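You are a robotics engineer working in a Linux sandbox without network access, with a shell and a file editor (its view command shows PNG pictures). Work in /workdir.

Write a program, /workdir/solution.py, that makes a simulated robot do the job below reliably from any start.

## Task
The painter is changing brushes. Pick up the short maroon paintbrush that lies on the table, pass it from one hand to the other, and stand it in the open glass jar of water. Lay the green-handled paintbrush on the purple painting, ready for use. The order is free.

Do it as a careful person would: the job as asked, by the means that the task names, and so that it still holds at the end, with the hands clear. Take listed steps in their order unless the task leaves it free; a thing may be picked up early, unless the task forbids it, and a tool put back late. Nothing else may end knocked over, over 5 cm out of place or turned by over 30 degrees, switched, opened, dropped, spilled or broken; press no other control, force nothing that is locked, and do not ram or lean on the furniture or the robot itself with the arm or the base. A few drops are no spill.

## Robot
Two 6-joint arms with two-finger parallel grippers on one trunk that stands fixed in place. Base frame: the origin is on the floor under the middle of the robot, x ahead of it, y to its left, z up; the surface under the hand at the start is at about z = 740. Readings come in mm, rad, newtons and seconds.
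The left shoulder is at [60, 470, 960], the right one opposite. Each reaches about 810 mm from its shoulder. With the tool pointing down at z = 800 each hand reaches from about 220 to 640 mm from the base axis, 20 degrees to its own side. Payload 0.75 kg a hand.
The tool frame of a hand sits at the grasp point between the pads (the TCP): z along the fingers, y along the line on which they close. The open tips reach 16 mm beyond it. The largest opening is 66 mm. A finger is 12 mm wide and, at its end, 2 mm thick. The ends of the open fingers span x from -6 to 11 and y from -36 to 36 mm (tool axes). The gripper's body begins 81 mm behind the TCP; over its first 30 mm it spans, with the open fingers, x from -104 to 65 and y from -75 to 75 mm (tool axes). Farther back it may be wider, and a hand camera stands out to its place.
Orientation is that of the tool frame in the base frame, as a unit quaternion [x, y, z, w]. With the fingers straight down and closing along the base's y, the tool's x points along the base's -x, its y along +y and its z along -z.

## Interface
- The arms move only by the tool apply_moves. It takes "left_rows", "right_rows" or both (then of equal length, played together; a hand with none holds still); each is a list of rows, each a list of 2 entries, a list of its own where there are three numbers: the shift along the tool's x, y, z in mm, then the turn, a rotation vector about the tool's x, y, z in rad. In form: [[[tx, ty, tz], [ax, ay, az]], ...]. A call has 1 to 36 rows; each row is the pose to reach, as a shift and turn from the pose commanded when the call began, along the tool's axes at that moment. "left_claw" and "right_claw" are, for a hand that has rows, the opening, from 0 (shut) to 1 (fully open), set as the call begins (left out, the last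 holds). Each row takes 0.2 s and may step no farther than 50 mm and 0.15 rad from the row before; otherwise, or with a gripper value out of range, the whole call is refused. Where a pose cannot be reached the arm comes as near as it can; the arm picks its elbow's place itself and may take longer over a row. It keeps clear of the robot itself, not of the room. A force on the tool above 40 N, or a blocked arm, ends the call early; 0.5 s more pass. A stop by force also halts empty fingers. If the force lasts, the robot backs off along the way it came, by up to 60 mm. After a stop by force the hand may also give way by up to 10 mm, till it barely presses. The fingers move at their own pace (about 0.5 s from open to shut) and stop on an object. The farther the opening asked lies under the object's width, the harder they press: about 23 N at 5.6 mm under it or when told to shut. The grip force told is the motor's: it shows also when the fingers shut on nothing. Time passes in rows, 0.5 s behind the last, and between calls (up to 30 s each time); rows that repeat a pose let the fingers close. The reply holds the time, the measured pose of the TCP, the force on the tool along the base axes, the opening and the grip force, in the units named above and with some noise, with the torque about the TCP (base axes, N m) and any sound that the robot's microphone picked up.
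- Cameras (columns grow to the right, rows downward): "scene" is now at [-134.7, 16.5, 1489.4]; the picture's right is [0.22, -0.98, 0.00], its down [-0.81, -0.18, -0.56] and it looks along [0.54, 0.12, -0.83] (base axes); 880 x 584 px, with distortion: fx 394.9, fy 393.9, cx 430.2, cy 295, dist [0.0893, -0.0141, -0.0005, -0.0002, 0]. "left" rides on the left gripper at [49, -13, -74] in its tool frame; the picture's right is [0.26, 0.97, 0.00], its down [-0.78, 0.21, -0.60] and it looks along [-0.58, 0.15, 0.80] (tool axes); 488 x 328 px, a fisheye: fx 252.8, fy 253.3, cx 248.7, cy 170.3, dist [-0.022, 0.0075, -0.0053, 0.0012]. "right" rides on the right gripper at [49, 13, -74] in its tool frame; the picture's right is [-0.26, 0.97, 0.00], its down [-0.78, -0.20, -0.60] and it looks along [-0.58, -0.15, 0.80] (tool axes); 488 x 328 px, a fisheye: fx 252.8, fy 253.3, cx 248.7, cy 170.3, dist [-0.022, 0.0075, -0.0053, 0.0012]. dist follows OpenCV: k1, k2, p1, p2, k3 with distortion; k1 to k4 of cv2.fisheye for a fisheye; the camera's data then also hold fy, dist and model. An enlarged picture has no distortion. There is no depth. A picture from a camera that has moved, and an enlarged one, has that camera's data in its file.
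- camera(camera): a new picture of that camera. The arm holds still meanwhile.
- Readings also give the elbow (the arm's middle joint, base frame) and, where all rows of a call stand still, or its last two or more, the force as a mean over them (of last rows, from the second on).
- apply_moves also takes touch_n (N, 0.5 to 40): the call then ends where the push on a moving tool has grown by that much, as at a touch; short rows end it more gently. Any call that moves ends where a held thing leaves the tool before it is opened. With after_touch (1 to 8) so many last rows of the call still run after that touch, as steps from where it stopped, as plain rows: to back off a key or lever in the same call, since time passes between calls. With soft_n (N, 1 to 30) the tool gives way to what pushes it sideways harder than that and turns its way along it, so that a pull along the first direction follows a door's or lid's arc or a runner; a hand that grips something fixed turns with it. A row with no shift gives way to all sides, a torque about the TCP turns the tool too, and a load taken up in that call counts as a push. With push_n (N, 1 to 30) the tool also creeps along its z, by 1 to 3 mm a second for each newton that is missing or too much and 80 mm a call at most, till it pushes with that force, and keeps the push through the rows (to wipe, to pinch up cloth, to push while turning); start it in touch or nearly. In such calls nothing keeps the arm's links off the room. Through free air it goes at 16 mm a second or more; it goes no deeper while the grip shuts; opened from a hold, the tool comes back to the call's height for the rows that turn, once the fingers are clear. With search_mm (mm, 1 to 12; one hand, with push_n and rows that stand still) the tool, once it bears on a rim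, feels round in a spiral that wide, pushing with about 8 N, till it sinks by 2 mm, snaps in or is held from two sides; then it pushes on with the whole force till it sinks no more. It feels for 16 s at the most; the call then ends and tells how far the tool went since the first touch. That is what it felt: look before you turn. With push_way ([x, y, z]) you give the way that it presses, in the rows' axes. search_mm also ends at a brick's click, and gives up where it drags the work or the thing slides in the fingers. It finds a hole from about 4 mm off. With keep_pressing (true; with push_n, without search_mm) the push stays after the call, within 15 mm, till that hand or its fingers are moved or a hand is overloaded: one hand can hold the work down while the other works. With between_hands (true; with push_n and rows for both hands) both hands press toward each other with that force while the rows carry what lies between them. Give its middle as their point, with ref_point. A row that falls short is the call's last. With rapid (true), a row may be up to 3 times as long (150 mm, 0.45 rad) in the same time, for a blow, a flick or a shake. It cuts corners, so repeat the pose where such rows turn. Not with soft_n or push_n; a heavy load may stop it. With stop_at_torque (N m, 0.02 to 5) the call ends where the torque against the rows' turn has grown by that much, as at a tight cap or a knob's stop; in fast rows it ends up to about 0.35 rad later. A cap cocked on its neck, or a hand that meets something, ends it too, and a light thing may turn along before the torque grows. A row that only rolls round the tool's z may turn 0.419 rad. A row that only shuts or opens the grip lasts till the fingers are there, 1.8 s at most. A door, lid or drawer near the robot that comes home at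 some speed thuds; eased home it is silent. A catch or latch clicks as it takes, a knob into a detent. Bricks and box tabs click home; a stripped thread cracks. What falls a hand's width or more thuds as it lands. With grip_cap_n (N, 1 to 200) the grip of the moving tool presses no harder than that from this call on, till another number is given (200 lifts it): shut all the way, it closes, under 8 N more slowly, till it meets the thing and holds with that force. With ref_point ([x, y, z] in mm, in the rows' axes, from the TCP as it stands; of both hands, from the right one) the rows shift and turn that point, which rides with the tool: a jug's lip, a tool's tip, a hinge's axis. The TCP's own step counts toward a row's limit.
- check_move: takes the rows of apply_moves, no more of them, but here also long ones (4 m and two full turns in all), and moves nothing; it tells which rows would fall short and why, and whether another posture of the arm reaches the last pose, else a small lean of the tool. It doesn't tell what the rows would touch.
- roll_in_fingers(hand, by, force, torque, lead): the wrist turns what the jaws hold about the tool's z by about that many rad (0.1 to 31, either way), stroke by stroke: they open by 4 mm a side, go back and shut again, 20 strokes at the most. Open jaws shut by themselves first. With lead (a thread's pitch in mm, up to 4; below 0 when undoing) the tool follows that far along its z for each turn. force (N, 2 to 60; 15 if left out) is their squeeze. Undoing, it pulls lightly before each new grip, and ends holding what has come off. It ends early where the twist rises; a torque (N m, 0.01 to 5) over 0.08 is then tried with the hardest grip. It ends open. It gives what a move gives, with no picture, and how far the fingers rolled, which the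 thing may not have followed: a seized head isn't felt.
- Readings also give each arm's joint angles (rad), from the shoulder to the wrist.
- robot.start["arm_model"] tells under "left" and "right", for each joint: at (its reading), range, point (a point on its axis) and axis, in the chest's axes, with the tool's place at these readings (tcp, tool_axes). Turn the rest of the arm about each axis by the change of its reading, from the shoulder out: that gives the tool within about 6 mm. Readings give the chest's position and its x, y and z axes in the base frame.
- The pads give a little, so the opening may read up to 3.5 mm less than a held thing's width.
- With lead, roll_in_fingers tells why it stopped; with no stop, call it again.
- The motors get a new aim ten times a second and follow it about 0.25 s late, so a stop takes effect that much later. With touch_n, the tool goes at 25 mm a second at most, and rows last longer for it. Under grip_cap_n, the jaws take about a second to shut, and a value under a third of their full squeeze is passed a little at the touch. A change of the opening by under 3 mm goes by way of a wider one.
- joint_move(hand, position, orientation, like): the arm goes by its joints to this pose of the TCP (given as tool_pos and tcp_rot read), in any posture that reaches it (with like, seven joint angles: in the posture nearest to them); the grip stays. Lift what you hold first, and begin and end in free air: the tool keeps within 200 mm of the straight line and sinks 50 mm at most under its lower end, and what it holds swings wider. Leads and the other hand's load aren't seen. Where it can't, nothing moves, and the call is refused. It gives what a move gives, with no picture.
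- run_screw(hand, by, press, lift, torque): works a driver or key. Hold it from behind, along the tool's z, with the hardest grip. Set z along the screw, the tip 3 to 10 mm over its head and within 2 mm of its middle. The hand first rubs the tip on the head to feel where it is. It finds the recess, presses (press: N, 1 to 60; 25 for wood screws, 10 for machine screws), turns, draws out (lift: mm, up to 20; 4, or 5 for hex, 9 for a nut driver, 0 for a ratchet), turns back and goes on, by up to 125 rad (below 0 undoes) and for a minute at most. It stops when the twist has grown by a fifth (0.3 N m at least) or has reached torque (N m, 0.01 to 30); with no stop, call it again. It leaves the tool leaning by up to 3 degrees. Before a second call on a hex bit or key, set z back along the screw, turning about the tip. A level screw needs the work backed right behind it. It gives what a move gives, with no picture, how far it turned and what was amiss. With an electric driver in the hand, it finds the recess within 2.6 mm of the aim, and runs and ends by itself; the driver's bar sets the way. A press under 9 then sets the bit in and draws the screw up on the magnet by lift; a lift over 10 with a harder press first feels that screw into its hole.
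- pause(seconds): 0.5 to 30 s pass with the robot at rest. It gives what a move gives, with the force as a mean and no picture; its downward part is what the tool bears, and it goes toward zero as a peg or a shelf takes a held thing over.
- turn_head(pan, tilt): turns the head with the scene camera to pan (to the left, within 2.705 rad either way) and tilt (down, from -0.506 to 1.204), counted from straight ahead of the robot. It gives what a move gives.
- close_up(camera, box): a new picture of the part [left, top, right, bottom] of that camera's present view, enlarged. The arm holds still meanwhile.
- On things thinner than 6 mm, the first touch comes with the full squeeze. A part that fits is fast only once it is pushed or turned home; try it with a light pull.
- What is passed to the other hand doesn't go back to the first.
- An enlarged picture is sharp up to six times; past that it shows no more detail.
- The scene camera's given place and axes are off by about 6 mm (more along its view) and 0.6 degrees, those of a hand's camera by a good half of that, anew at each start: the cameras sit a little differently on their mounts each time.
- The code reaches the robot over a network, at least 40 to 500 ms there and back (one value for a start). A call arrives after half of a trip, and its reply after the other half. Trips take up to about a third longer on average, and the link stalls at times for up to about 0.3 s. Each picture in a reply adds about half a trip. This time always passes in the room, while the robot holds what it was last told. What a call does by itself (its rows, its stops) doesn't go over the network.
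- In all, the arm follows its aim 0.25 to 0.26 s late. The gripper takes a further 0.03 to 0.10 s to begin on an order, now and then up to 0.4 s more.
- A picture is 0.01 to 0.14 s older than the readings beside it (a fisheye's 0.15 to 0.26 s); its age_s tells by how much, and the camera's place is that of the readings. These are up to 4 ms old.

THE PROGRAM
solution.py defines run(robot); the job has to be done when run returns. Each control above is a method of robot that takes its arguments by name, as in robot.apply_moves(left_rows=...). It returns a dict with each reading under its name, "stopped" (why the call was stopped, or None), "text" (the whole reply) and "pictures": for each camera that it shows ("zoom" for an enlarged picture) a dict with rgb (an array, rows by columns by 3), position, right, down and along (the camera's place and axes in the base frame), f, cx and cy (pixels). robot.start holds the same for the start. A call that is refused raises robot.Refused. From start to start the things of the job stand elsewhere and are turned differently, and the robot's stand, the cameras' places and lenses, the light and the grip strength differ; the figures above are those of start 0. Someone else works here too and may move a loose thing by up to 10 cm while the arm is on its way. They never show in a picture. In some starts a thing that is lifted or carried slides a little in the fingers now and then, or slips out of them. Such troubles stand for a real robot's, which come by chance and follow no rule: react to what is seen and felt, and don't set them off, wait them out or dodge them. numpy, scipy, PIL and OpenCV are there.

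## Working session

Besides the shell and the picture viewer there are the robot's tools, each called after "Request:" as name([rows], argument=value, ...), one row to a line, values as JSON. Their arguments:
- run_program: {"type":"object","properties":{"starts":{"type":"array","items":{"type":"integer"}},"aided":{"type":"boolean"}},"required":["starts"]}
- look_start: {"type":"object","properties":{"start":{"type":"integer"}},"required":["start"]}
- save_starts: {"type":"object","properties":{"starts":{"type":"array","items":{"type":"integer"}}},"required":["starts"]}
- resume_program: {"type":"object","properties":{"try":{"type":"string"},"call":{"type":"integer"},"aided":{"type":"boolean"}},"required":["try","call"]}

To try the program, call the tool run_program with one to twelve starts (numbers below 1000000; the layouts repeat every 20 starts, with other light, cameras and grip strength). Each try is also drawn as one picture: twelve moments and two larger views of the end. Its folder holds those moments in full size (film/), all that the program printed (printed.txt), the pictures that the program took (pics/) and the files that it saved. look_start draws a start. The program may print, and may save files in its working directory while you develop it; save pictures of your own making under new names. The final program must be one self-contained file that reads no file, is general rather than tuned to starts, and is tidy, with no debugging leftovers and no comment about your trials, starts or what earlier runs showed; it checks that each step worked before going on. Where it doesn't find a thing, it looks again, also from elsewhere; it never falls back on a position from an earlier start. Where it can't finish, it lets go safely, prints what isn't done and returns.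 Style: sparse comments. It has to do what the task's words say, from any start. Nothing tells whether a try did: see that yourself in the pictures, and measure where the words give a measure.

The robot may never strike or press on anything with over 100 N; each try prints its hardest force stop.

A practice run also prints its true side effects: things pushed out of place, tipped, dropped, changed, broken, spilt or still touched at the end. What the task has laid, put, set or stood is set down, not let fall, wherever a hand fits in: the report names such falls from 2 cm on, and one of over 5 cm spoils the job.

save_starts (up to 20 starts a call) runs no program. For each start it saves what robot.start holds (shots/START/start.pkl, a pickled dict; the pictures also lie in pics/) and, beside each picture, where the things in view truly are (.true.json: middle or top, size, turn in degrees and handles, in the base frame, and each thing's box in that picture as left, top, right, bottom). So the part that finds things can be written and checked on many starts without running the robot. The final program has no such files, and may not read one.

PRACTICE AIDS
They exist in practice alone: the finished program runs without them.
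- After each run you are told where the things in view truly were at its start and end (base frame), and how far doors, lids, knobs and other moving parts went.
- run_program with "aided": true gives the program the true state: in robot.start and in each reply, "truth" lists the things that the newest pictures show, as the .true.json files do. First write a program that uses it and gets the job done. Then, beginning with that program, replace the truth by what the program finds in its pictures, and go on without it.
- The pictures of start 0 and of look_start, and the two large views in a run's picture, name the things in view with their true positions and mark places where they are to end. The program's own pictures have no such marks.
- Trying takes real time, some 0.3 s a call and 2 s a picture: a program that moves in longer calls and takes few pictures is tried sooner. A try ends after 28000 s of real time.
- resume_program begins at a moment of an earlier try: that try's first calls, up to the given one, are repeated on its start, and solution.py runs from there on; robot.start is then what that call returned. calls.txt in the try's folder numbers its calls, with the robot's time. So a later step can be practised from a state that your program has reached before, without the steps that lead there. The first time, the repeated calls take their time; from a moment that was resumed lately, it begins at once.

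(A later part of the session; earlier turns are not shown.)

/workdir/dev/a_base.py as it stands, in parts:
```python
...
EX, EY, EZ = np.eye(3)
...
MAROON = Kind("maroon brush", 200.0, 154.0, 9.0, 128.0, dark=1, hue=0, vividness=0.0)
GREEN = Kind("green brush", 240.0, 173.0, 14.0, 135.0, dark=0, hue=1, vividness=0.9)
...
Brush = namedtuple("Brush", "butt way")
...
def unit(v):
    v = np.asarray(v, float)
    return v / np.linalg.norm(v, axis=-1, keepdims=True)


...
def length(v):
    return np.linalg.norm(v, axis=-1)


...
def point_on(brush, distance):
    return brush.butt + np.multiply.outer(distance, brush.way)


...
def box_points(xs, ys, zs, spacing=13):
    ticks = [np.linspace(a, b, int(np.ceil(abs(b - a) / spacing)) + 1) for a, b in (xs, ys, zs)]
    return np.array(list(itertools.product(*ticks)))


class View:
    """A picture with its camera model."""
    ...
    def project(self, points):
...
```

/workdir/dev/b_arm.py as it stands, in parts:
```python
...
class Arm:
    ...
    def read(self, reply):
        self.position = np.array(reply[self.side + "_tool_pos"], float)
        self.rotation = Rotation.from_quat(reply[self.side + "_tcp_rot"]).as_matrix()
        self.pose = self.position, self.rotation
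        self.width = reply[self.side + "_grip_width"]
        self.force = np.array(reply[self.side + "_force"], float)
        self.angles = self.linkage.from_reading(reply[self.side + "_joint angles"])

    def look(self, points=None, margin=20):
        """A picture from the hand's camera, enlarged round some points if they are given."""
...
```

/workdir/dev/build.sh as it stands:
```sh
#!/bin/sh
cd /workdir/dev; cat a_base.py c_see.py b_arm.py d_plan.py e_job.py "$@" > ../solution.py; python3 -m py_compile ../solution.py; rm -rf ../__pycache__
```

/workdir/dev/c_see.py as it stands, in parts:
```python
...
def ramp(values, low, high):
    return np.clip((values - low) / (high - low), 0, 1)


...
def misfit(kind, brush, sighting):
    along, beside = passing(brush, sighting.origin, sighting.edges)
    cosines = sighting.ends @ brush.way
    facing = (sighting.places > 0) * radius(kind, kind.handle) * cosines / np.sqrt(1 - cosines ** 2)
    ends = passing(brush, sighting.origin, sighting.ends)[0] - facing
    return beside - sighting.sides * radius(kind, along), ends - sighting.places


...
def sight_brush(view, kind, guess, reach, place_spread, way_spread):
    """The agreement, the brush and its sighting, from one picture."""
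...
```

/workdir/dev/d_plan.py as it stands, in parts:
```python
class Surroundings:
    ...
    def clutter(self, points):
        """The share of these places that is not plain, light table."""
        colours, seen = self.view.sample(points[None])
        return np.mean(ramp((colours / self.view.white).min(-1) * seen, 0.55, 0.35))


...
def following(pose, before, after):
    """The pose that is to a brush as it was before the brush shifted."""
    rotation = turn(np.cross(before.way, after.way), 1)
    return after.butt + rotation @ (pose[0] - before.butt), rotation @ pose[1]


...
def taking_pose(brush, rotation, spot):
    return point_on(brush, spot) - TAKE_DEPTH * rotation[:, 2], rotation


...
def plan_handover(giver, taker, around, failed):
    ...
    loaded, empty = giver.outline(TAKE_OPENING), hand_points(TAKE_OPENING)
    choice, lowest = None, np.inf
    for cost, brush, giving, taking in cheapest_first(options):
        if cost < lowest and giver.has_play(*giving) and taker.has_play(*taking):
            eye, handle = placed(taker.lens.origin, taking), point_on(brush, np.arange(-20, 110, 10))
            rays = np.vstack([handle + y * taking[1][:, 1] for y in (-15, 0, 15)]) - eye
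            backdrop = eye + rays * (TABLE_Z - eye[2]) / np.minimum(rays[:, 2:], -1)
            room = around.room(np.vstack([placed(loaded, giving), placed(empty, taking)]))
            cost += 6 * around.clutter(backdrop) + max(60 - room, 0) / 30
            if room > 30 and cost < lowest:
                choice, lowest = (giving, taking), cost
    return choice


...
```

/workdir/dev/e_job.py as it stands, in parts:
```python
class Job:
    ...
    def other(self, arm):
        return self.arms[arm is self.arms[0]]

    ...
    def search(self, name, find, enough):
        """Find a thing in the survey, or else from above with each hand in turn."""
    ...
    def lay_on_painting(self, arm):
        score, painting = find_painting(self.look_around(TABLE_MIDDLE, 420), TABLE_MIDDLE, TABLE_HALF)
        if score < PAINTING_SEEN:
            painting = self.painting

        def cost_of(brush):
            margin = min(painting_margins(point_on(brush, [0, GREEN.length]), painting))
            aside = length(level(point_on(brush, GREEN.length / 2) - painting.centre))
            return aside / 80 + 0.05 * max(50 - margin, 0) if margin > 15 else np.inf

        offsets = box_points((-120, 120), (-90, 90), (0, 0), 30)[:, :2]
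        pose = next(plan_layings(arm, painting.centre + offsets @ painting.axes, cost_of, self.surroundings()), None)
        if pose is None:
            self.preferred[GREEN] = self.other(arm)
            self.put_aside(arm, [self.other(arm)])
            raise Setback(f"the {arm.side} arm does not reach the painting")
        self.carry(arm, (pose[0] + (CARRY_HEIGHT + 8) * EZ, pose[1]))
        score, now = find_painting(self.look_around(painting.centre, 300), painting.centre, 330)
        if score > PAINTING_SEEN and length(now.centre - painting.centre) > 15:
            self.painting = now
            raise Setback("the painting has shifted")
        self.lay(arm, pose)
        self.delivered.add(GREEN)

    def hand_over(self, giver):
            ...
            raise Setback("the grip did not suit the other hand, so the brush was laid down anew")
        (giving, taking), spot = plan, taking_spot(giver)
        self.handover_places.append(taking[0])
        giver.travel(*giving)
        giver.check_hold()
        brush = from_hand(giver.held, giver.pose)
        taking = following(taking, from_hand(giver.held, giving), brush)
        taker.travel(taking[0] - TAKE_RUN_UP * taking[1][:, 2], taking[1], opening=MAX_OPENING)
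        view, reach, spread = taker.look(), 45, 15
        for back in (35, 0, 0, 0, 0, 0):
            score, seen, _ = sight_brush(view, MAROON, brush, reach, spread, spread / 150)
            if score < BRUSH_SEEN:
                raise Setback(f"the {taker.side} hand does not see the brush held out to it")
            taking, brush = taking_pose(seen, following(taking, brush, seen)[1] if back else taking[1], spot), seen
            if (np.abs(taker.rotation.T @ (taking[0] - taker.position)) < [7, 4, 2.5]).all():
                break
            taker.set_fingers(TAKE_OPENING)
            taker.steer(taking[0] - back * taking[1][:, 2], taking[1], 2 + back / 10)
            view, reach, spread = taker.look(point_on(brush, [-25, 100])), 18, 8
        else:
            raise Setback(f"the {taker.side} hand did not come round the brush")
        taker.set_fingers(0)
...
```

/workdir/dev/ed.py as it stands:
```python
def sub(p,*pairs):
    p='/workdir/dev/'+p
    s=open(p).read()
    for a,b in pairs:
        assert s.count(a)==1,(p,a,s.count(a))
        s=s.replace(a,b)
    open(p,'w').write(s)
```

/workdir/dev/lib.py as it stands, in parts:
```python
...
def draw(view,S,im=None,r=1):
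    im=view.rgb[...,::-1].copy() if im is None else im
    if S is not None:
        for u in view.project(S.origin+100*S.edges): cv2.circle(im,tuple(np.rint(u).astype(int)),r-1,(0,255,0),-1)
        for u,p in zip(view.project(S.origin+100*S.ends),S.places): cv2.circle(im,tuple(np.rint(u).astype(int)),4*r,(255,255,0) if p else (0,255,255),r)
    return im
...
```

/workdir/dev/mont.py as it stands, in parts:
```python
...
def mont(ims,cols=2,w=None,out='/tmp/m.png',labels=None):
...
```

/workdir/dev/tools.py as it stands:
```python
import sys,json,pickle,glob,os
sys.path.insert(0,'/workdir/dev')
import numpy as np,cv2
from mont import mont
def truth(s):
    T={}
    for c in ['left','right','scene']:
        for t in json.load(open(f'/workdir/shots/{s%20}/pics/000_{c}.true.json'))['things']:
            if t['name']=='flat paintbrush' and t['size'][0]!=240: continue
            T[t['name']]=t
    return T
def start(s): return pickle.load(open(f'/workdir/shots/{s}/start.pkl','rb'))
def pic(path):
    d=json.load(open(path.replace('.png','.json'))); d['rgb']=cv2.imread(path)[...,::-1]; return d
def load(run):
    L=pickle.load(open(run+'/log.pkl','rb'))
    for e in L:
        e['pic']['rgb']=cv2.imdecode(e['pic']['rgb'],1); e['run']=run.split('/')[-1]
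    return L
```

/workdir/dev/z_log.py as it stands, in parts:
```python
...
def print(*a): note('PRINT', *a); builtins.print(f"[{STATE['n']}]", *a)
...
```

```bash
cd /workdir; cat > /tmp/a.py <<'E'
exec(open('/workdir/dev/lib.py').read())
import json
names=['154_left','162_zoom','169_zoom','173_zoom','178_zoom','225_zoom']
ims=[]
for n in names:
    im=cv2.imread(f'/workdir/runs/025_start833/pics/{n}.png'); s=min(500/im.shape[1],336/im.shape[0]); im=cv2.resize(im,None,fx=s,fy=s)
    c=np.zeros((337,501,3),np.uint8); c[:im.shape[0],:im.shape[1]]=(255*(im/255.)**.7).astype(np.uint8); ims.append(c)
    j=json.load(open(f'/workdir/runs/025_start833/pics/{n}.json')); print(n,j['position'])
mont(ims,3,500,labels=names)
E
python3 /tmp/a.py; grep -h "set_fingers" -B1 runs/01[04]*/out.txt runs/02[123]*/out.txt | grep -A1 "sight_brush pic.* m" | grep set_fingers | sed 's/.* w \([0-9.]*\) .*/\1/' | awk '$1<12' | sort -n | tr '\n' ' '
```

```text
154_left [351.6, 33.6, 1006.0]
162_zoom [390.5, 12.2, 953.2]
169_zoom [381.7, -0.6, 947.3]
173_zoom [376.4, -5.6, 944.3]
178_zoom [371.7, -11.5, 941.8]
225_zoom [399.9, 66.8, 960.5]
5.0 5.0 5.1 5.1 5.1 5.1 5.1 5.2 5.2 5.2 5.3 5.3 5.3 5.3 5.3 5.3 5.3 5.3 5.4 5.4 5.4 5.4 5.5 5.5 5.5 5.5 5.5 5.5 5.5 5.5 5.5 5.5 5.5 5.5 5.6 5.6 5.6 5.7 5.9 7.5 
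```

View /tmp/m.png

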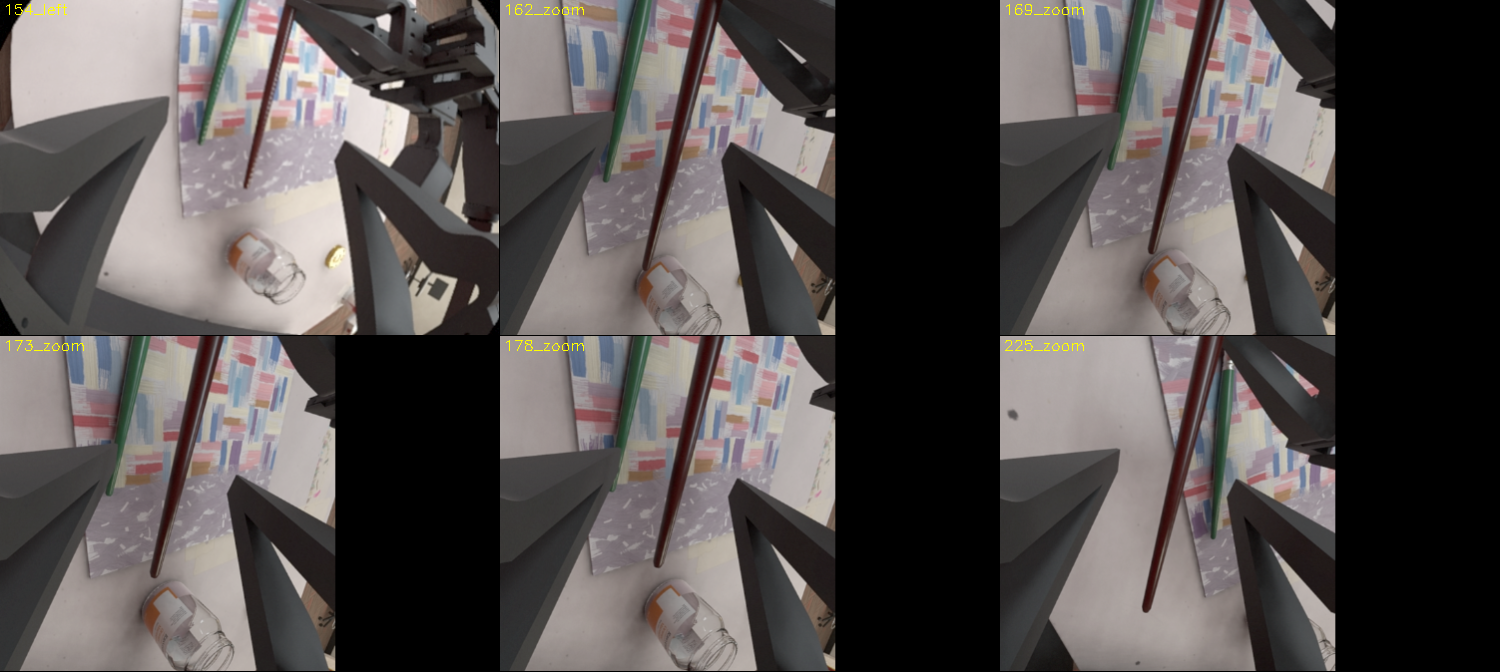

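```bash
cd /workdir; cat > /tmp/a.py <<'E'
exec(open('/workdir/dev/lib.py').read())
import json
def V(n):
    j=json.load(open(f'/workdir/runs/025_start833/pics/{n}.json')); j['rgb']=cv2.imread(f'/workdir/runs/025_start833/pics/{n}.png')[...,::-1]; return View(j)
v=V('154_left')
def ray(v,px):
    d=least_squares(lambda d: v.project(v.origin+(np.r_[d,1]@v.axes)*100)-px,[0.,0.]).x
    return unit(np.r_[d,1]@v.axes)
P=[v.origin+r*(876-v.origin[2])/r[2] for r in (ray(v,np.array(p)*488/500) for p in((246,187),(290,10)))]
b=Brush(P[0],unit(P[1]-P[0])); ims=[]
for n,reach,sp in (('154_left',45,15),('158_zoom',18,8),('162_zoom',18,8),('169_zoom',18,8),('173_zoom',18,8),('178_zoom',18,8)):
    v=V(n); s,c,S=sight_brush(v,MAROON,b,reach,sp,sp/150); print(n,round(s,2),c.butt,100*c.way,S.places,round((c.butt-b.butt)@b.way,1),misfit(MAROON,c,S)[1]); b=c
    im=draw(v,S,r=2); s=min(500/im.shape[1],400/im.shape[0]); im=cv2.resize(im,None,fx=s,fy=s); k=np.zeros((401,501,3),np.uint8); k[:im.shape[0],:im.shape[1]]=im; ims.append(k)
mont(ims,3,450)
E
python3 /tmp/a.py; cat runs/01[04]*/out.txt runs/02[123]*/out.txt | awk '/> Job/{h=($0~/hand_over/)} h&&/sight_brush/' | sed 's/.*S([0-9]*,//; s/)).*//' | sort | uniq -c
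```

```text
154_left 0.61 [360.4 -69.8 881.5] [85.8 51.4 -0. ] [0] 0.1 [-0.1]
158_zoom 0.59 [360.5 -65.4 887.6] [86.6 49.8 -2.8] [0] 2.4 [-0.1]
162_zoom 0.62 [350.1 -73.7 884.9] [87.9 47.2 -6.7] [0] -13.0 [-1.5]
169_zoom 0.6 [344.2 -80.3 881.6] [88.1 46.6 -7.8] [0] -8.1 [-0.8]
173_zoom 0.56 [340.3 -84.5 879.4] [88.4 45.9 -8.8] [0] -5.3 [-0.6]
178_zoom 0.54 [337.  -88.7 876.9] [88.3 46.2 -8.5] [0] -4.6 [-0.5]
     10 [  0. 154.]
    157 [0]
      1 [119 178s] sight_brush pic21 m -> (0.00 None None) 0.0s
      1 [127 180s] sight_brush pic20 m -> (0.00 None None) 0.0s
      1 [149 242s] sight_brush pic30 m -> (0.00 None None) 0.0s
     17 [154.]
      1 [160 273s] sight_brush pic31 m -> (0.00 None None) 0.0s
      1 [201 311s] sight_brush pic34 m -> (0.00 None None) 0.0s
      1 [203 299s] sight_brush pic31 m -> (0.00 None None) 0.0s
      1 [210 322s] sight_brush pic29 m -> (0.00 None None) 0.0s
      1 [214 338s] sight_brush pic30 m -> (0.00 None None) 0.0s
      1 [250 322s] sight_brush pic38 m -> (0.00 None None) 0.0s
     23 []
```

View /tmp/m.png

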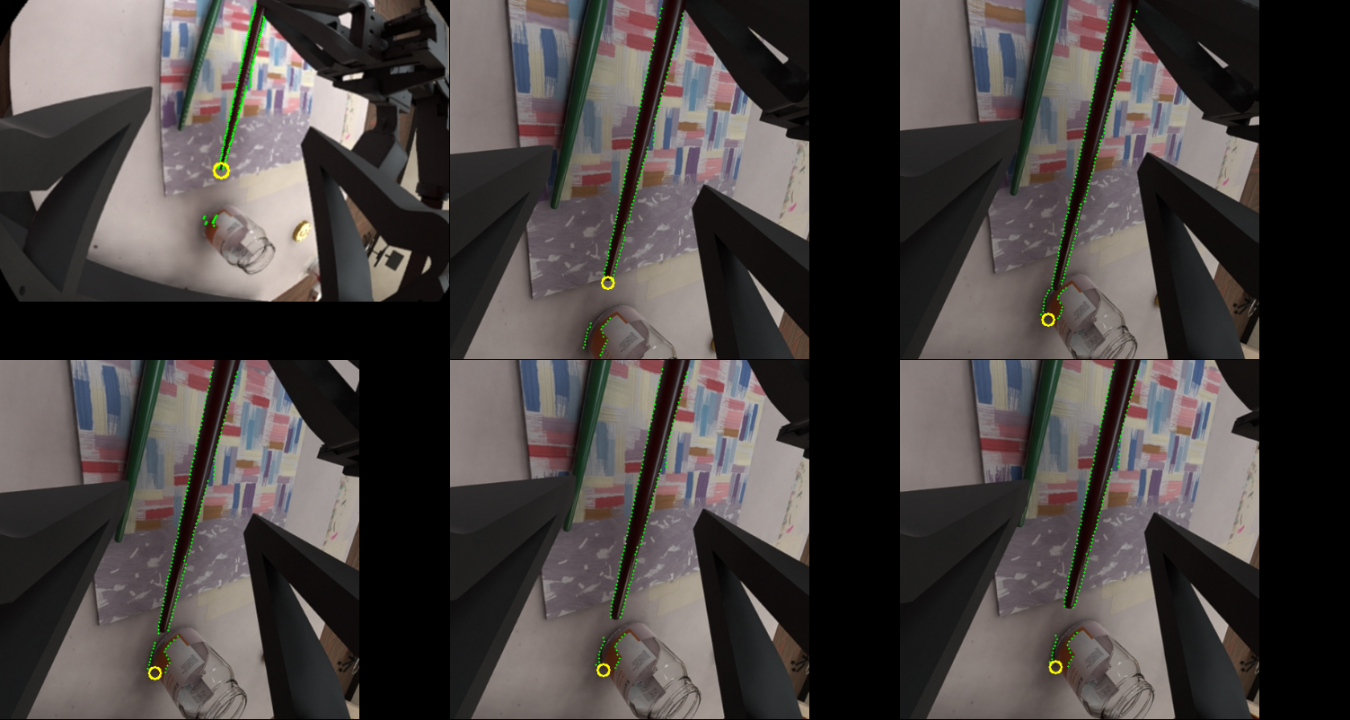

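```bash
cd /workdir; python3 - <<'E'
import re,glob,numpy as np
D=[]
for f in sorted(glob.glob('runs/01[04]*/out.txt')+glob.glob('runs/02[123]*/out.txt')):
    cur=None
    for l in open(f):
        if '> Job' in l or 'let_go' in l:
            if cur and len(cur)>3: cur=cur[1:]; b,w=cur[-1]; a=[(x[0]-b)@w/100 for x in cur]; D.append((np.median(a),f[5:-8],np.round(a)))
            cur=[] if 'hand_over' in l else None
        m=re.search(r'sight_brush pic\d+ m -> \([\d.]+ B\(\[(.*?)\],\[(.*?)\]',l)
        if m and cur is not None: cur.append((np.array(m[1].split(),float),np.array(m[2].split(),float)))
D.sort(key=lambda d:d[0]); print(len(D),np.percentile([d[0] for d in D],[0,10,50,90,100]).round(1)); print(D[:3],D[-3:])
exec(open('/workdir/dev/ed.py').read())
sub('d_plan.py',
("""            cost += 6 * around.clutter(backdrop) + max(60 - room, 0) / 30
""","""            past_jar = length(np.cross(unit(rays), around.jar - 65 * EZ - eye)).min()
            cost += 6 * around.clutter(backdrop) + ramp(past_jar, 70, 40) + max(60 - room, 0) / 30
"""))
sub('e_job.py',
("view, reach, spread = taker.look(), 45, 15","view, reach, spread, butts = taker.look(), 45, 15, []"),
("""            taking, brush = taking_pose(seen, following(""","""            # Something dark behind the butt can mislead a single look.
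            butts.append(seen.butt)
            seen = seen._replace(butt=point_on(seen, np.median((butts - seen.butt) @ seen.way)))
            taking, brush = taking_pose(seen, following("""),
("""        offsets = box_points((-120, 120), (-90, 90), (0, 0), 30)[:, :2]
""","""        # Rather than make do with the painting's rim, leave the brush to the nearer arm.
        nearer = min(self.arms, key=lambda other: length(painting.centre - other.linkage.shoulder))
        scope = 1.0 if arm is nearer or GREEN in self.preferred else 0.4
        offsets = scope * box_points((-120, 120), (-90, 90), (0, 0), 30)[:, :2]
"""))
E
sh dev/build.sh z_log.py; awk 'length>120' dev/[a-e]_*.py
```

```text
31 [-3.3 -1.1  1.   3.2  5.6]
[(np.float64(-3.3013000000000337), '014_start10008', array([ -3.,  -4., -20.,  -2.,   0.])), (np.float64(-2.712099999999984), '023_start8', array([-3., -3.,  0.])), (np.float64(-1.8844000000000007), '014_start7017', array([-2., -4.,  0.]))] [(np.float64(3.7019000000000126), '014_start6015', array([10.,  4.,  3.,  0.])), (np.float64(4.557800000000038), '010_start40', array([7., 7., 3., 0.])), (np.float64(5.58190000000002), '010_start58', array([8., 8., 4., 0.]))]
```

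```bash
cd /workdir; sh dev/build.sh; cp solution.py dev/cand_026.py; md5sum solution.py; diff dev/good_024.py solution.py
```

```text
d5812976b8721bcd4723f2840fab220d  solution.py
879c879,880
<             cost += 6 * around.clutter(backdrop) + max(60 - room, 0) / 30
---
>             past_jar = length(np.cross(unit(rays), around.jar - 65 * EZ - eye)).min()
>             cost += 6 * around.clutter(backdrop) + ramp(past_jar, 70, 40) + max(60 - room, 0) / 30
1139c1140,1143
<         offsets = box_points((-120, 120), (-90, 90), (0, 0), 30)[:, :2]
---
>         # Rather than make do with the painting's rim, leave the brush to the nearer arm.
>         nearer = min(self.arms, key=lambda other: length(painting.centre - other.linkage.shoulder))
>         scope = 1.0 if arm is nearer or GREEN in self.preferred else 0.4
>         offsets = scope * box_points((-120, 120), (-90, 90), (0, 0), 30)[:, :2]
1168c1172
<         view, reach, spread = taker.look(), 45, 15
---
>         view, reach, spread, butts = taker.look(), 45, 15, []
1172a1177,1179
>             # Something dark behind the butt can mislead a single look.
>             butts.append(seen.butt)
>             seen = seen._replace(butt=point_on(seen, np.median((butts - seen.butt) @ seen.way)))
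```

Request:
run_program(starts=[1213,1233,1253,1211,1208,1200,1201,1202,1203,1204,1205,1206])

```text
start 1213: the program ran to its end; ended at 473 s after 317 calls; force stops 0; side effects: none; picture: runs/026_start1213/film.png
truly, at the start (base frame, mm): short maroon paintbrush middle [289.0, -414.0, 744.0], turned -130.0 degrees; brush jar top [305.0, -266.0, 744.0], turned -116.0 degrees; flat paintbrush middle [613.0, 241.0, 747.0], turned 29.0 degrees; painted canvas panel middle [523.0, -127.0, 742.0], turned 135.0 degrees; glass jar middle [305.0, -266.0, 791.0], turned -116.0 degrees; lid middle [389.0, -530.0, 747.0], turned 135.0 degrees; flat paintbrush middle [370.0, -791.0, 853.0], turned -1.0 degrees; flat paintbrush middle [344.0, -778.0, 832.0], turned 56.0 degrees; round paintbrush middle [322.0, -774.0, 834.0], turned 109.0 degrees; flat paintbrush middle [298.0, -790.0, 864.0], turned 159.0 degrees; sky blue paint pot middle [714.0, 21.0, 751.0], turned 71.0 degrees; flat paintbrush middle [360.0, -804.0, 827.0], turned -29.0 degrees
truly, at the end (base frame, mm): short maroon paintbrush middle [304.0, -247.0, 839.0], turned -84.0 degrees; flat paintbrush middle [507.0, -133.0, 751.0], turned 45.0 degrees; painted canvas panel middle [518.0, -124.0, 742.0], turned 135.0 degrees; lid middle [389.0, -530.0, 747.0], turned 135.0 degrees; glass jar middle [305.0, -266.0, 791.0], turned -116.0 degrees; flat paintbrush middle [298.0, -790.0, 864.0], turned 159.0 degrees; round paintbrush middle [322.0, -774.0, 834.0], turned 109.0 degrees; flat paintbrush middle [370.0, -791.0, 853.0], turned -1.0 degrees; flat paintbrush middle [344.0, -778.0, 832.0], turned 56.0 degrees; tablet middle [677.0, 647.0, 1034.0], turned 137.0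 degrees; flat paintbrush middle [303.0, -810.0, 827.0], turned 174.0 degrees; long maroon paintbrush middle [302.0, -840.0, 880.0], turned -143.0 degrees; flat paintbrush middle [360.0, -804.0, 827.0], turned -29.0 degrees; flat paintbrush middle [309.0, -820.0, 823.0], turned -162.0 degrees; round paintbrush middle [352.0, -828.0, 835.0], turned -38.0 degrees
Setback: the left arm does not reach the painting
Done: the green brush is lying on the painting.
Done: the maroon brush is standing in the jar.

start 1233: the program ran to its end; ended at 485 s after 308 calls; force stops 0; side effects: none; picture: runs/026_start1233/film.png
truly, at the start (base frame, mm): short maroon paintbrush middle [289.0, -414.0, 744.0], turned -130.0 degrees; brush jar top [305.0, -266.0, 744.0], turned -116.0 degrees; flat paintbrush middle [613.0, 241.0, 747.0], turned 29.0 degrees; painted canvas panel middle [523.0, -127.0, 742.0], turned 135.0 degrees; glass jar middle [305.0, -266.0, 791.0], turned -116.0 degrees; lid middle [389.0, -530.0, 747.0], turned 135.0 degrees; flat paintbrush middle [370.0, -791.0, 853.0], turned -1.0 degrees; flat paintbrush middle [344.0, -778.0, 832.0], turned 56.0 degrees; round paintbrush middle [322.0, -774.0, 834.0], turned 109.0 degrees; flat paintbrush middle [298.0, -790.0, 864.0], turned 159.0 degrees
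truly, at the end (base frame, mm): short maroon paintbrush middle [303.0, -252.0, 833.0], turned -80.0 degrees; flat paintbrush middle [542.0, -128.0, 751.0], turned 30.0 degrees; painted canvas panel middle [520.0, -122.0, 742.0], turned 135.0 degrees; lid middle [389.0, -530.0, 747.0], turned 135.0 degrees; glass jar middle [305.0, -266.0, 791.0], turned -116.0 degrees; flat paintbrush middle [298.0, -790.0, 864.0], turned 159.0 degrees; round paintbrush middle [322.0, -774.0, 834.0], turned 109.0 degrees; flat paintbrush middle [370.0, -791.0, 853.0], turned -1.0 degrees; flat paintbrush middle [344.0, -778.0, 832.0], turned 56.0 degrees; tablet middle [677.0, 647.0, 1034.0], turned 137.0 degrees; flat paintbrush middle [303.0, -810.0, 827.0], turned 174.0 degrees; long maroon paintbrush middle [302.0, -840.0, 880.0], turned -143.0 degrees; flat paintbrush middle [360.0, -804.0, 827.0], turned -29.0 degrees; flat paintbrush middle [309.0, -820.0, 823.0], turned -162.0 degrees; round paintbrush middle [352.0, -828.0, 835.0], turned -38.0 degrees
Setback: the left arm does not reach the painting
Done: the green brush is lying on the painting.
Done: the maroon brush is standing in the jar.

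start 1253: the program ran to its end; ended at 417 s after 304 calls; force stops 0; side effects: none; picture: runs/026_start1253/film.png
truly, at the start (base frame, mm): short maroon paintbrush middle [289.0, -414.0, 744.0], turned -130.0 degrees; brush jar top [305.0, -266.0, 744.0], turned -116.0 degrees; flat paintbrush middle [613.0, 241.0, 747.0], turned 28.0 degrees; painted canvas panel middle [523.0, -127.0, 742.0], turned 135.0 degrees; glass jar middle [305.0, -266.0, 791.0], turned -116.0 degrees; lid middle [389.0, -530.0, 747.0], turned 135.0 degrees; sky blue paint pot middle [714.0, 21.0, 751.0], turned 71.0 degrees
truly, at the end (base frame, mm): short maroon paintbrush middle [303.0, -247.0, 841.0], turned -88.0 degrees; flat paintbrush middle [526.0, -135.0, 751.0], turned 30.0 degrees; painted canvas panel middle [520.0, -124.0, 742.0], turned 135.0 degrees; lid middle [389.0, -530.0, 747.0], turned 135.0 degrees; glass jar middle [305.0, -266.0, 791.0], turned -116.0 degrees; flat paintbrush middle [298.0, -790.0, 864.0], turned 159.0 degrees; round paintbrush middle [322.0, -774.0, 834.0], turned 109.0 degrees; flat paintbrush middle [370.0, -791.0, 853.0], turned -1.0 degrees; flat paintbrush middle [344.0, -778.0, 832.0], turned 56.0 degrees; tablet middle [677.0, 647.0, 1034.0], turned 136.0 degrees; flat paintbrush middle [303.0, -810.0, 827.0], turned 174.0 degrees; long maroon paintbrush middle [302.0, -840.0, 880.0], turned -143.0 degrees; flat paintbrush middle [360.0, -804.0, 827.0], turned -29.0 degrees; flat paintbrush middle [309.0, -820.0, 823.0], turned -162.0 degrees; round paintbrush middle [352.0, -828.0, 835.0], turned -38.0 degrees
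Setback: the left arm does not reach the painting
Done: the green brush is lying on the painting.
Done: the maroon brush is standing in the jar.

start 1211: the program ran to its end; ended at 448 s after 282 calls; force stops 0; side effects: none; picture: runs/026_start1211/film.png
truly, at the start (base frame, mm): short maroon paintbrush middle [650.0, -217.0, 744.0], turned 2.0 degrees; brush jar top [513.0, -31.0, 744.0], turned 4.0 degrees; flat paintbrush middle [312.0, 223.0, 747.0], turned -94.0 degrees; painted canvas panel middle [510.0, 230.0, 742.0], turned -180.0 degrees; glass jar middle [513.0, -31.0, 791.0], turned 4.0 degrees; sky blue paint pot middle [540.0, 469.0, 751.0], turned 116.0 degrees; mauve paint pot middle [582.0, 468.0, 751.0], turned 5.0 degrees; black paint pot middle [541.0, 511.0, 751.0], turned 5.0 degrees; pink paint pot middle [624.0, 467.0, 751.0], turned -32.0 degrees; grey paint pot middle [583.0, 510.0, 751.0], turned -32.0 degrees
truly, at the end (base frame, mm): short maroon paintbrush middle [531.0, -39.0, 841.0], turned 165.0 degrees; brush jar top [513.0, -31.0, 744.0], turned 4.0 degrees; flat paintbrush middle [528.0, 242.0, 751.0], turned -89.0 degrees; painted canvas panel middle [514.0, 230.0, 742.0], turned -180.0 degrees; sky blue paint pot middle [540.0, 469.0, 751.0], turned 116.0 degrees; black paint pot middle [541.0, 511.0, 751.0], turned 5.0 degrees; mauve paint pot middle [582.0, 468.0, 751.0], turned 5.0 degrees; grey paint pot middle [583.0, 510.0, 751.0], turned -32.0 degrees; paint rag middle [517.0, 680.0, 749.0], its own corners [[586.0, 772.0, 743.0], [451.0, 778.0, 755.0], [450.0, 583.0, 754.0], [589.0, 584.0, 750.0]], 63% lying open
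Setback: the grip did not suit the other hand, so the brush was laid down anew
Done: the green brush is lying on the painting.
Done: the maroon brush is standing in the jar.

start 1208: the program ran to its end; ended at 313 s after 226 calls; force stops 0; side effects: none; picture: runs/026_start1208/film.png
truly, at the start (base frame, mm): short maroon paintbrush middle [659.0, -323.0, 744.0], turned -77.0 degrees; brush jar top [476.0, -8.0, 744.0], turned -141.0 degrees; flat paintbrush middle [365.0, 238.0, 747.0], turned -81.0 degrees; painted canvas panel middle [610.0, 230.0, 742.0], turned 180.0 degrees; glass jar middle [476.0, -8.0, 791.0], turned -141.0 degrees
truly, at the end (base frame, mm): short maroon paintbrush middle [495.0, -14.0, 841.0], turned 176.0 degrees; brush jar top [476.0, -8.0, 744.0], turned -141.0 degrees; flat paintbrush middle [586.0, 230.0, 751.0], turned -107.0 degrees; painted canvas panel middle [610.0, 230.0, 742.0], turned 180.0 degrees
Done: the green brush is lying on the painting.
Done: the maroon brush is standing in the jar.

start 1200: the program ran to its end; ended at 324 s after 204 calls; force stops 0; side effects: none; picture: runs/026_start1200/film.png
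truly, at the start (base frame, mm): short maroon paintbrush middle [282.0, -180.0, 744.0], turned -150.0 degrees; brush jar top [370.0, -28.0, 744.0], turned -165.0 degrees; flat paintbrush middle [255.0, 364.0, 747.0], turned 77.0 degrees; painted canvas panel middle [460.0, 230.0, 742.0], turned 180.0 degrees; glass jar middle [370.0, -28.0, 791.0], turned -165.0 degrees; sky blue paint pot middle [490.0, 469.0, 751.0], turned 116.0 degrees; lid middle [650.0, -150.0, 747.0], turned 180.0 degrees; mauve paint pot middle [532.0, 468.0, 751.0], turned 5.0 degrees; black paint pot middle [491.0, 511.0, 751.0], turned 5.0 degrees; pink paint pot middle [574.0, 467.0, 751.0], turned -32.0 degrees; grey paint pot middle [533.0, 510.0, 751.0], turned -32.0 degrees; paint palette middle [596.0, 488.0, 748.0], turned 179.0 degrees; red paint pot middle [575.0, 509.0, 751.0], turned -69.0 degrees; ice blue paint pot middle [616.0, 466.0, 751.0], turned 116.0 degrees
truly, at the end (base frame, mm): short maroon paintbrush middle [384.0, -43.0, 842.0], turned 126.0 degrees; brush jar top [370.0, -28.0, 744.0], turned -165.0 degrees; flat paintbrush middle [439.0, 237.0, 751.0], turned 75.0 degrees; painted canvas panel middle [460.0, 230.0, 742.0], turned 180.0 degrees; sky blue paint pot middle [490.0, 469.0, 751.0], turned 116.0 degrees; black paint pot middle [491.0, 511.0, 751.0], turned 5.0 degrees; mauve paint pot middle [532.0, 468.0, 751.0], turned 5.0 degrees; grey paint pot middle [533.0, 510.0, 751.0], turned -32.0 degrees; paint rag middle [467.0, 679.0, 749.0], its own corners [[536.0, 772.0, 743.0], [401.0, 778.0, 755.0], [401.0, 583.0, 754.0], [539.0, 584.0, 750.0]], 63% lying open; pink paint pot middle [574.0, 467.0, 751.0], turned -32.0 degrees; red paint pot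 middle [575.0, 509.0, 751.0], turned -69.0 degrees
Done: the green brush is lying on the painting.
Done: the maroon brush is standing in the jar.

start 1201: the program ran to its end; ended at 341 s after 203 calls; force stops 0; side effects: none; picture: runs/026_start1201/film.png
truly, at the start (base frame, mm): short maroon paintbrush middle [484.0, -141.0, 744.0], turned -128.0 degrees; brush jar top [344.0, -83.0, 744.0], turned 89.0 degrees; flat paintbrush middle [328.0, 511.0, 747.0], turned 4.0 degrees; painted canvas panel middle [460.0, 230.0, 742.0], turned 180.0 degrees; glass jar middle [344.0, -83.0, 791.0], turned 89.0 degrees; sky blue paint pot middle [490.0, 469.0, 751.0], turned 116.0 degrees; mauve paint pot middle [532.0, 468.0, 751.0], turned 5.0 degrees; black paint pot middle [491.0, 511.0, 751.0], turned 5.0 degrees; grey paint pot middle [533.0, 510.0, 751.0], turned -32.0 degrees; pink paint pot middle [574.0, 467.0, 751.0], turned -32.0 degrees; red paint pot middle [575.0, 509.0, 751.0], turned -69.0 degrees; paint palette middle [596.0, 488.0, 748.0], turned 179.0 degrees; ice blue paint pot middle [616.0, 466.0, 751.0], turned 116.0 degrees; lid middle [650.0, -150.0, 747.0], turned 180.0 degrees; coral paint pot middle [617.0, 508.0, 751.0], turned 5.0 degrees; violet paint pot middle [658.0, 465.0, 751.0], turned 42.0 degrees
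truly, at the end (base frame, mm): short maroon paintbrush middle [328.0, -72.0, 842.0], turned -33.0 degrees; brush jar top [344.0, -83.0, 744.0], turned 89.0 degrees; flat paintbrush middle [472.0, 224.0, 751.0], turned 44.0 degrees; painted canvas panel middle [461.0, 228.0, 742.0], turned 180.0 degrees; sky blue paint pot middle [490.0, 469.0, 751.0], turned 116.0 degrees; black paint pot middle [491.0, 511.0, 751.0], turned 5.0 degrees; mauve paint pot middle [532.0, 468.0, 751.0], turned 5.0 degrees; grey paint pot middle [533.0, 510.0, 751.0], turned -32.0 degrees; paint rag middle [467.0, 679.0, 749.0], its own corners [[536.0, 772.0, 743.0], [401.0, 778.0, 755.0], [401.0, 583.0, 754.0], [539.0, 584.0, 750.0]], 63% lying open; pink paint pot middle [574.0, 467.0, 751.0], turned -32.0 degrees; red paint pot middle [575.0, 509.0, 751.0], turned -69.0 degrees
Done: the green brush is lying on the painting.
Done: the maroon brush is standing in the jar.

start 1202: the program ran to its end; ended at 323 s after 210 calls; force stops 0; side effects: none; picture: runs/026_start1202/film.png
truly, at the start (base frame, mm): short maroon paintbrush middle [448.0, -269.0, 744.0], turned -136.0 degrees; brush jar top [521.0, -51.0, 744.0], turned -65.0 degrees; flat paintbrush middle [357.0, 589.0, 747.0], turned 69.0 degrees; painted canvas panel middle [560.0, 230.0, 742.0], turned 180.0 degrees; glass jar middle [521.0, -51.0, 791.0], turned -65.0 degrees
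truly, at the end (base frame, mm): short maroon paintbrush middle [537.0, -63.0, 842.0], turned 140.0 degrees; brush jar top [521.0, -51.0, 744.0], turned -65.0 degrees; flat paintbrush middle [568.0, 237.0, 751.0], turned 63.0 degrees; painted canvas panel middle [555.0, 232.0, 742.0], turned -180.0 degrees; sky blue paint pot middle [590.0, 469.0, 751.0], turned 116.0 degrees; black paint pot middle [591.0, 511.0, 751.0], turned 5.0 degrees
Done: the green brush is lying on the painting.
Done: the maroon brush is standing in the jar.

start 1203: the program ran to its end; ended at 360 s after 199 calls; force stops 0; side effects: none; picture: runs/026_start1203/film.png
truly, at the start (base frame, mm): short maroon paintbrush middle [441.0, -150.0, 744.0], turned 147.0 degrees; brush jar top [301.0, -56.0, 744.0], turned 94.0 degrees; flat paintbrush middle [241.0, 309.0, 747.0], turned -89.0 degrees; painted canvas panel middle [510.0, 230.0, 742.0], turned 180.0 degrees; glass jar middle [301.0, -56.0, 791.0], turned 94.0 degrees; sky blue paint pot middle [540.0, 469.0, 751.0], turned 116.0 degrees; mauve paint pot middle [582.0, 468.0, 751.0], turned 5.0 degrees; black paint pot middle [541.0, 511.0, 751.0], turned 5.0 degrees; pink paint pot middle [624.0, 467.0, 751.0], turned -32.0 degrees; grey paint pot middle [583.0, 510.0, 751.0], turned -32.0 degrees; paint palette middle [646.0, 488.0, 748.0], turned 179.0 degrees; red paint pot middle [625.0, 509.0, 751.0], turned -69.0 degrees; ice blue paint pot middle [666.0, 466.0, 751.0], turned 116.0 degrees; coral paint pot middle [667.0, 508.0, 751.0], turned 5.0 degrees; violet paint pot middle [708.0, 465.0, 751.0], turned 42.0 degrees; cream paint pot middle [709.0, 507.0, 751.0], turned 5.0 degrees
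truly, at the end (base frame, mm): short maroon paintbrush middle [285.0, -45.0, 842.0], turned -34.0 degrees; brush jar top [301.0, -56.0, 744.0], turned 94.0 degrees; flat paintbrush middle [504.0, 219.0, 751.0], turned -87.0 degrees; painted canvas panel middle [510.0, 230.0, 742.0], turned 180.0 degrees; sky blue paint pot middle [540.0, 469.0, 751.0], turned 116.0 degrees; black paint pot middle [541.0, 511.0, 751.0], turned 5.0 degrees; mauve paint pot middle [582.0, 468.0, 751.0], turned 5.0 degrees; grey paint pot middle [583.0, 510.0, 751.0], turned -32.0 degrees
Done: the green brush is lying on the painting.
Done: the maroon brush is standing in the jar.

start 1204: the program ran to its end; ended at 304 s after 202 calls; force stops 0; side effects: none; picture: runs/026_start1204/film.png
truly, at the start (base frame, mm): short maroon paintbrush middle [596.0, -260.0, 744.0], turned -39.0 degrees; brush jar top [474.0, 28.0, 744.0], turned -12.0 degrees; flat paintbrush middle [268.0, 325.0, 747.0], turned -95.0 degrees; painted canvas panel middle [460.0, 280.0, 742.0], turned -180.0 degrees; sky blue paint pot middle [490.0, 519.0, 751.0], turned 116.0 degrees; glass jar middle [474.0, 28.0, 791.0], turned -12.0 degrees; mauve paint pot middle [532.0, 518.0, 751.0], turned 5.0 degrees; black paint pot middle [491.0, 561.0, 751.0], turned 5.0 degrees; pink paint pot middle [574.0, 517.0, 751.0], turned -32.0 degrees; grey paint pot middle [533.0, 560.0, 751.0], turned -32.0 degrees; ice blue paint pot middle [616.0, 517.0, 751.0], turned 116.0 degrees; paint palette middle [596.0, 538.0, 748.0], turned 179.0 degrees; red paint pot middle [575.0, 559.0, 751.0], turned -69.0 degrees; coral paint pot middle [617.0, 559.0, 751.0], turned 5.0 degrees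; violet paint pot middle [658.0, 516.0, 751.0], turned 42.0 degrees; cream paint pot middle [659.0, 558.0, 751.0], turned 5.0 degrees
truly, at the end (base frame, mm): short maroon paintbrush middle [459.0, 31.0, 833.0], turned -16.0 degrees; brush jar top [474.0, 28.0, 744.0], turned -12.0 degrees; flat paintbrush middle [486.0, 281.0, 751.0], turned -90.0 degrees; painted canvas panel middle [460.0, 280.0, 742.0], turned -180.0 degrees; sky blue paint pot middle [490.0, 519.0, 751.0], turned 116.0 degrees; black paint pot middle [491.0, 561.0, 751.0], turned 5.0 degrees; mauve paint pot middle [532.0, 518.0, 751.0], turned 5.0 degrees; grey paint pot middle [533.0, 560.0, 751.0], turned -32.0 degrees; pink paint pot middle [574.0, 517.0, 751.0], turned -32.0 degrees; red paint pot middle [575.0, 559.0, 751.0], turned -69.0 degrees
Done: the green brush is lying on the painting.
Done: the maroon brush is standing in the jar.

start 1205: the program ran to its end; ended at 346 s after 204 calls; force stops 0; side effects: none; picture: runs/026_start1205/film.png
truly, at the start (base frame, mm): short maroon paintbrush middle [539.0, -219.0, 744.0], turned -139.0 degrees; brush jar top [475.0, -25.0, 744.0], turned 128.0 degrees; flat paintbrush middle [360.0, 457.0, 747.0], turned -14.0 degrees; painted canvas panel middle [510.0, 230.0, 742.0], turned 180.0 degrees; sky blue paint pot middle [540.0, 469.0, 751.0], turned 116.0 degrees; mauve paint pot middle [582.0, 468.0, 751.0], turned 5.0 degrees; black paint pot middle [541.0, 511.0, 751.0], turned 5.0 degrees; pink paint pot middle [624.0, 467.0, 751.0], turned -32.0 degrees; grey paint pot middle [583.0, 510.0, 751.0], turned -32.0 degrees; red paint pot middle [625.0, 509.0, 751.0], turned -69.0 degrees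; paint palette middle [646.0, 488.0, 748.0], turned 179.0 degrees; ice blue paint pot middle [666.0, 466.0, 751.0], turned 116.0 degrees; coral paint pot middle [667.0, 508.0, 751.0], turned 5.0 degrees; violet paint pot middle [708.0, 465.0, 751.0], turned 42.0 degrees; cream paint pot middle [709.0, 507.0, 751.0], turned 5.0 degrees; brown paint pot middle [750.0, 464.0, 751.0], turned 5.0 degrees
truly, at the end (base frame, mm): short maroon paintbrush middle [458.0, -20.0, 837.0], turned -9.0 degrees; brush jar top [475.0, -25.0, 744.0], turned 128.0 degrees; flat paintbrush middle [501.0, 222.0, 751.0], turned -40.0 degrees; painted canvas panel middle [509.0, 229.0, 742.0], turned 180.0 degrees; sky blue paint pot middle [540.0, 469.0, 751.0], turned 116.0 degrees; black paint pot middle [541.0, 511.0, 751.0], turned 5.0 degrees; mauve paint pot middle [582.0, 468.0, 751.0], turned 5.0 degrees; grey paint pot middle [583.0, 510.0, 751.0], turned -32.0 degrees
Done: the green brush is lying on the painting.
Done: the maroon brush is standing in the jar.

start 1206: the program ran to its end; ended at 363 s after 215 calls; force stops 0; side effects: none; picture: runs/026_start1206/film.png
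truly, at the start (base frame, mm): short maroon paintbrush middle [348.0, -153.0, 744.0], turned -147.0 degrees; brush jar top [318.0, -23.0, 744.0], turned 1.0 degrees; flat paintbrush middle [295.0, 551.0, 747.0], turned 99.0 degrees; painted canvas panel middle [460.0, 230.0, 742.0], turned 180.0 degrees; glass jar middle [318.0, -23.0, 791.0], turned 1.0 degrees; sky blue paint pot middle [490.0, 469.0, 751.0], turned 116.0 degrees; black paint pot middle [491.0, 511.0, 751.0], turned 5.0 degrees; mauve paint pot middle [532.0, 468.0, 751.0], turned 5.0 degrees; grey paint pot middle [533.0, 510.0, 751.0], turned -32.0 degrees; pink paint pot middle [574.0, 467.0, 751.0], turned -32.0 degrees; red paint pot middle [575.0, 509.0, 751.0], turned -69.0 degrees; paint palette middle [596.0, 488.0, 748.0], turned 179.0 degrees; ice blue paint pot middle [616.0, 466.0, 751.0], turned 116.0 degrees; coral paint pot middle [617.0, 508.0, 751.0], turned 5.0 degrees; violet paint pot middle [658.0, 465.0, 751.0], turned 42.0 degrees; cream paint pot middle [659.0, 507.0, 751.0], turned 5.0 degrees
truly, at the end (base frame, mm): short maroon paintbrush middle [301.0, -33.0, 841.0], turned 16.0 degrees; brush jar top [318.0, -23.0, 744.0], turned 1.0 degrees; flat paintbrush middle [457.0, 217.0, 751.0], turned 103.0 degrees; painted canvas panel middle [464.0, 231.0, 742.0], turned -180.0 degrees; sky blue paint pot middle [490.0, 469.0, 751.0], turned 116.0 degrees; black paint pot middle [491.0, 511.0, 751.0], turned 5.0 degrees; mauve paint pot middle [532.0, 468.0, 751.0], turned 5.0 degrees; grey paint pot middle [533.0, 510.0, 751.0], turned -32.0 degrees; paint rag middle [467.0, 679.0, 749.0], its own corners [[536.0, 772.0, 743.0], [401.0, 778.0, 755.0], [401.0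, 583.0, 754.0], [539.0, 584.0, 750.0]], 63% lying open; pink paint pot middle [574.0, 467.0, 751.0], turned -32.0 degrees; red paint pot middle [575.0, 509.0, 751.0], turned -69.0 degrees
Done: the green brush is lying on the painting.
Done: the maroon brush is standing in the jar.
```

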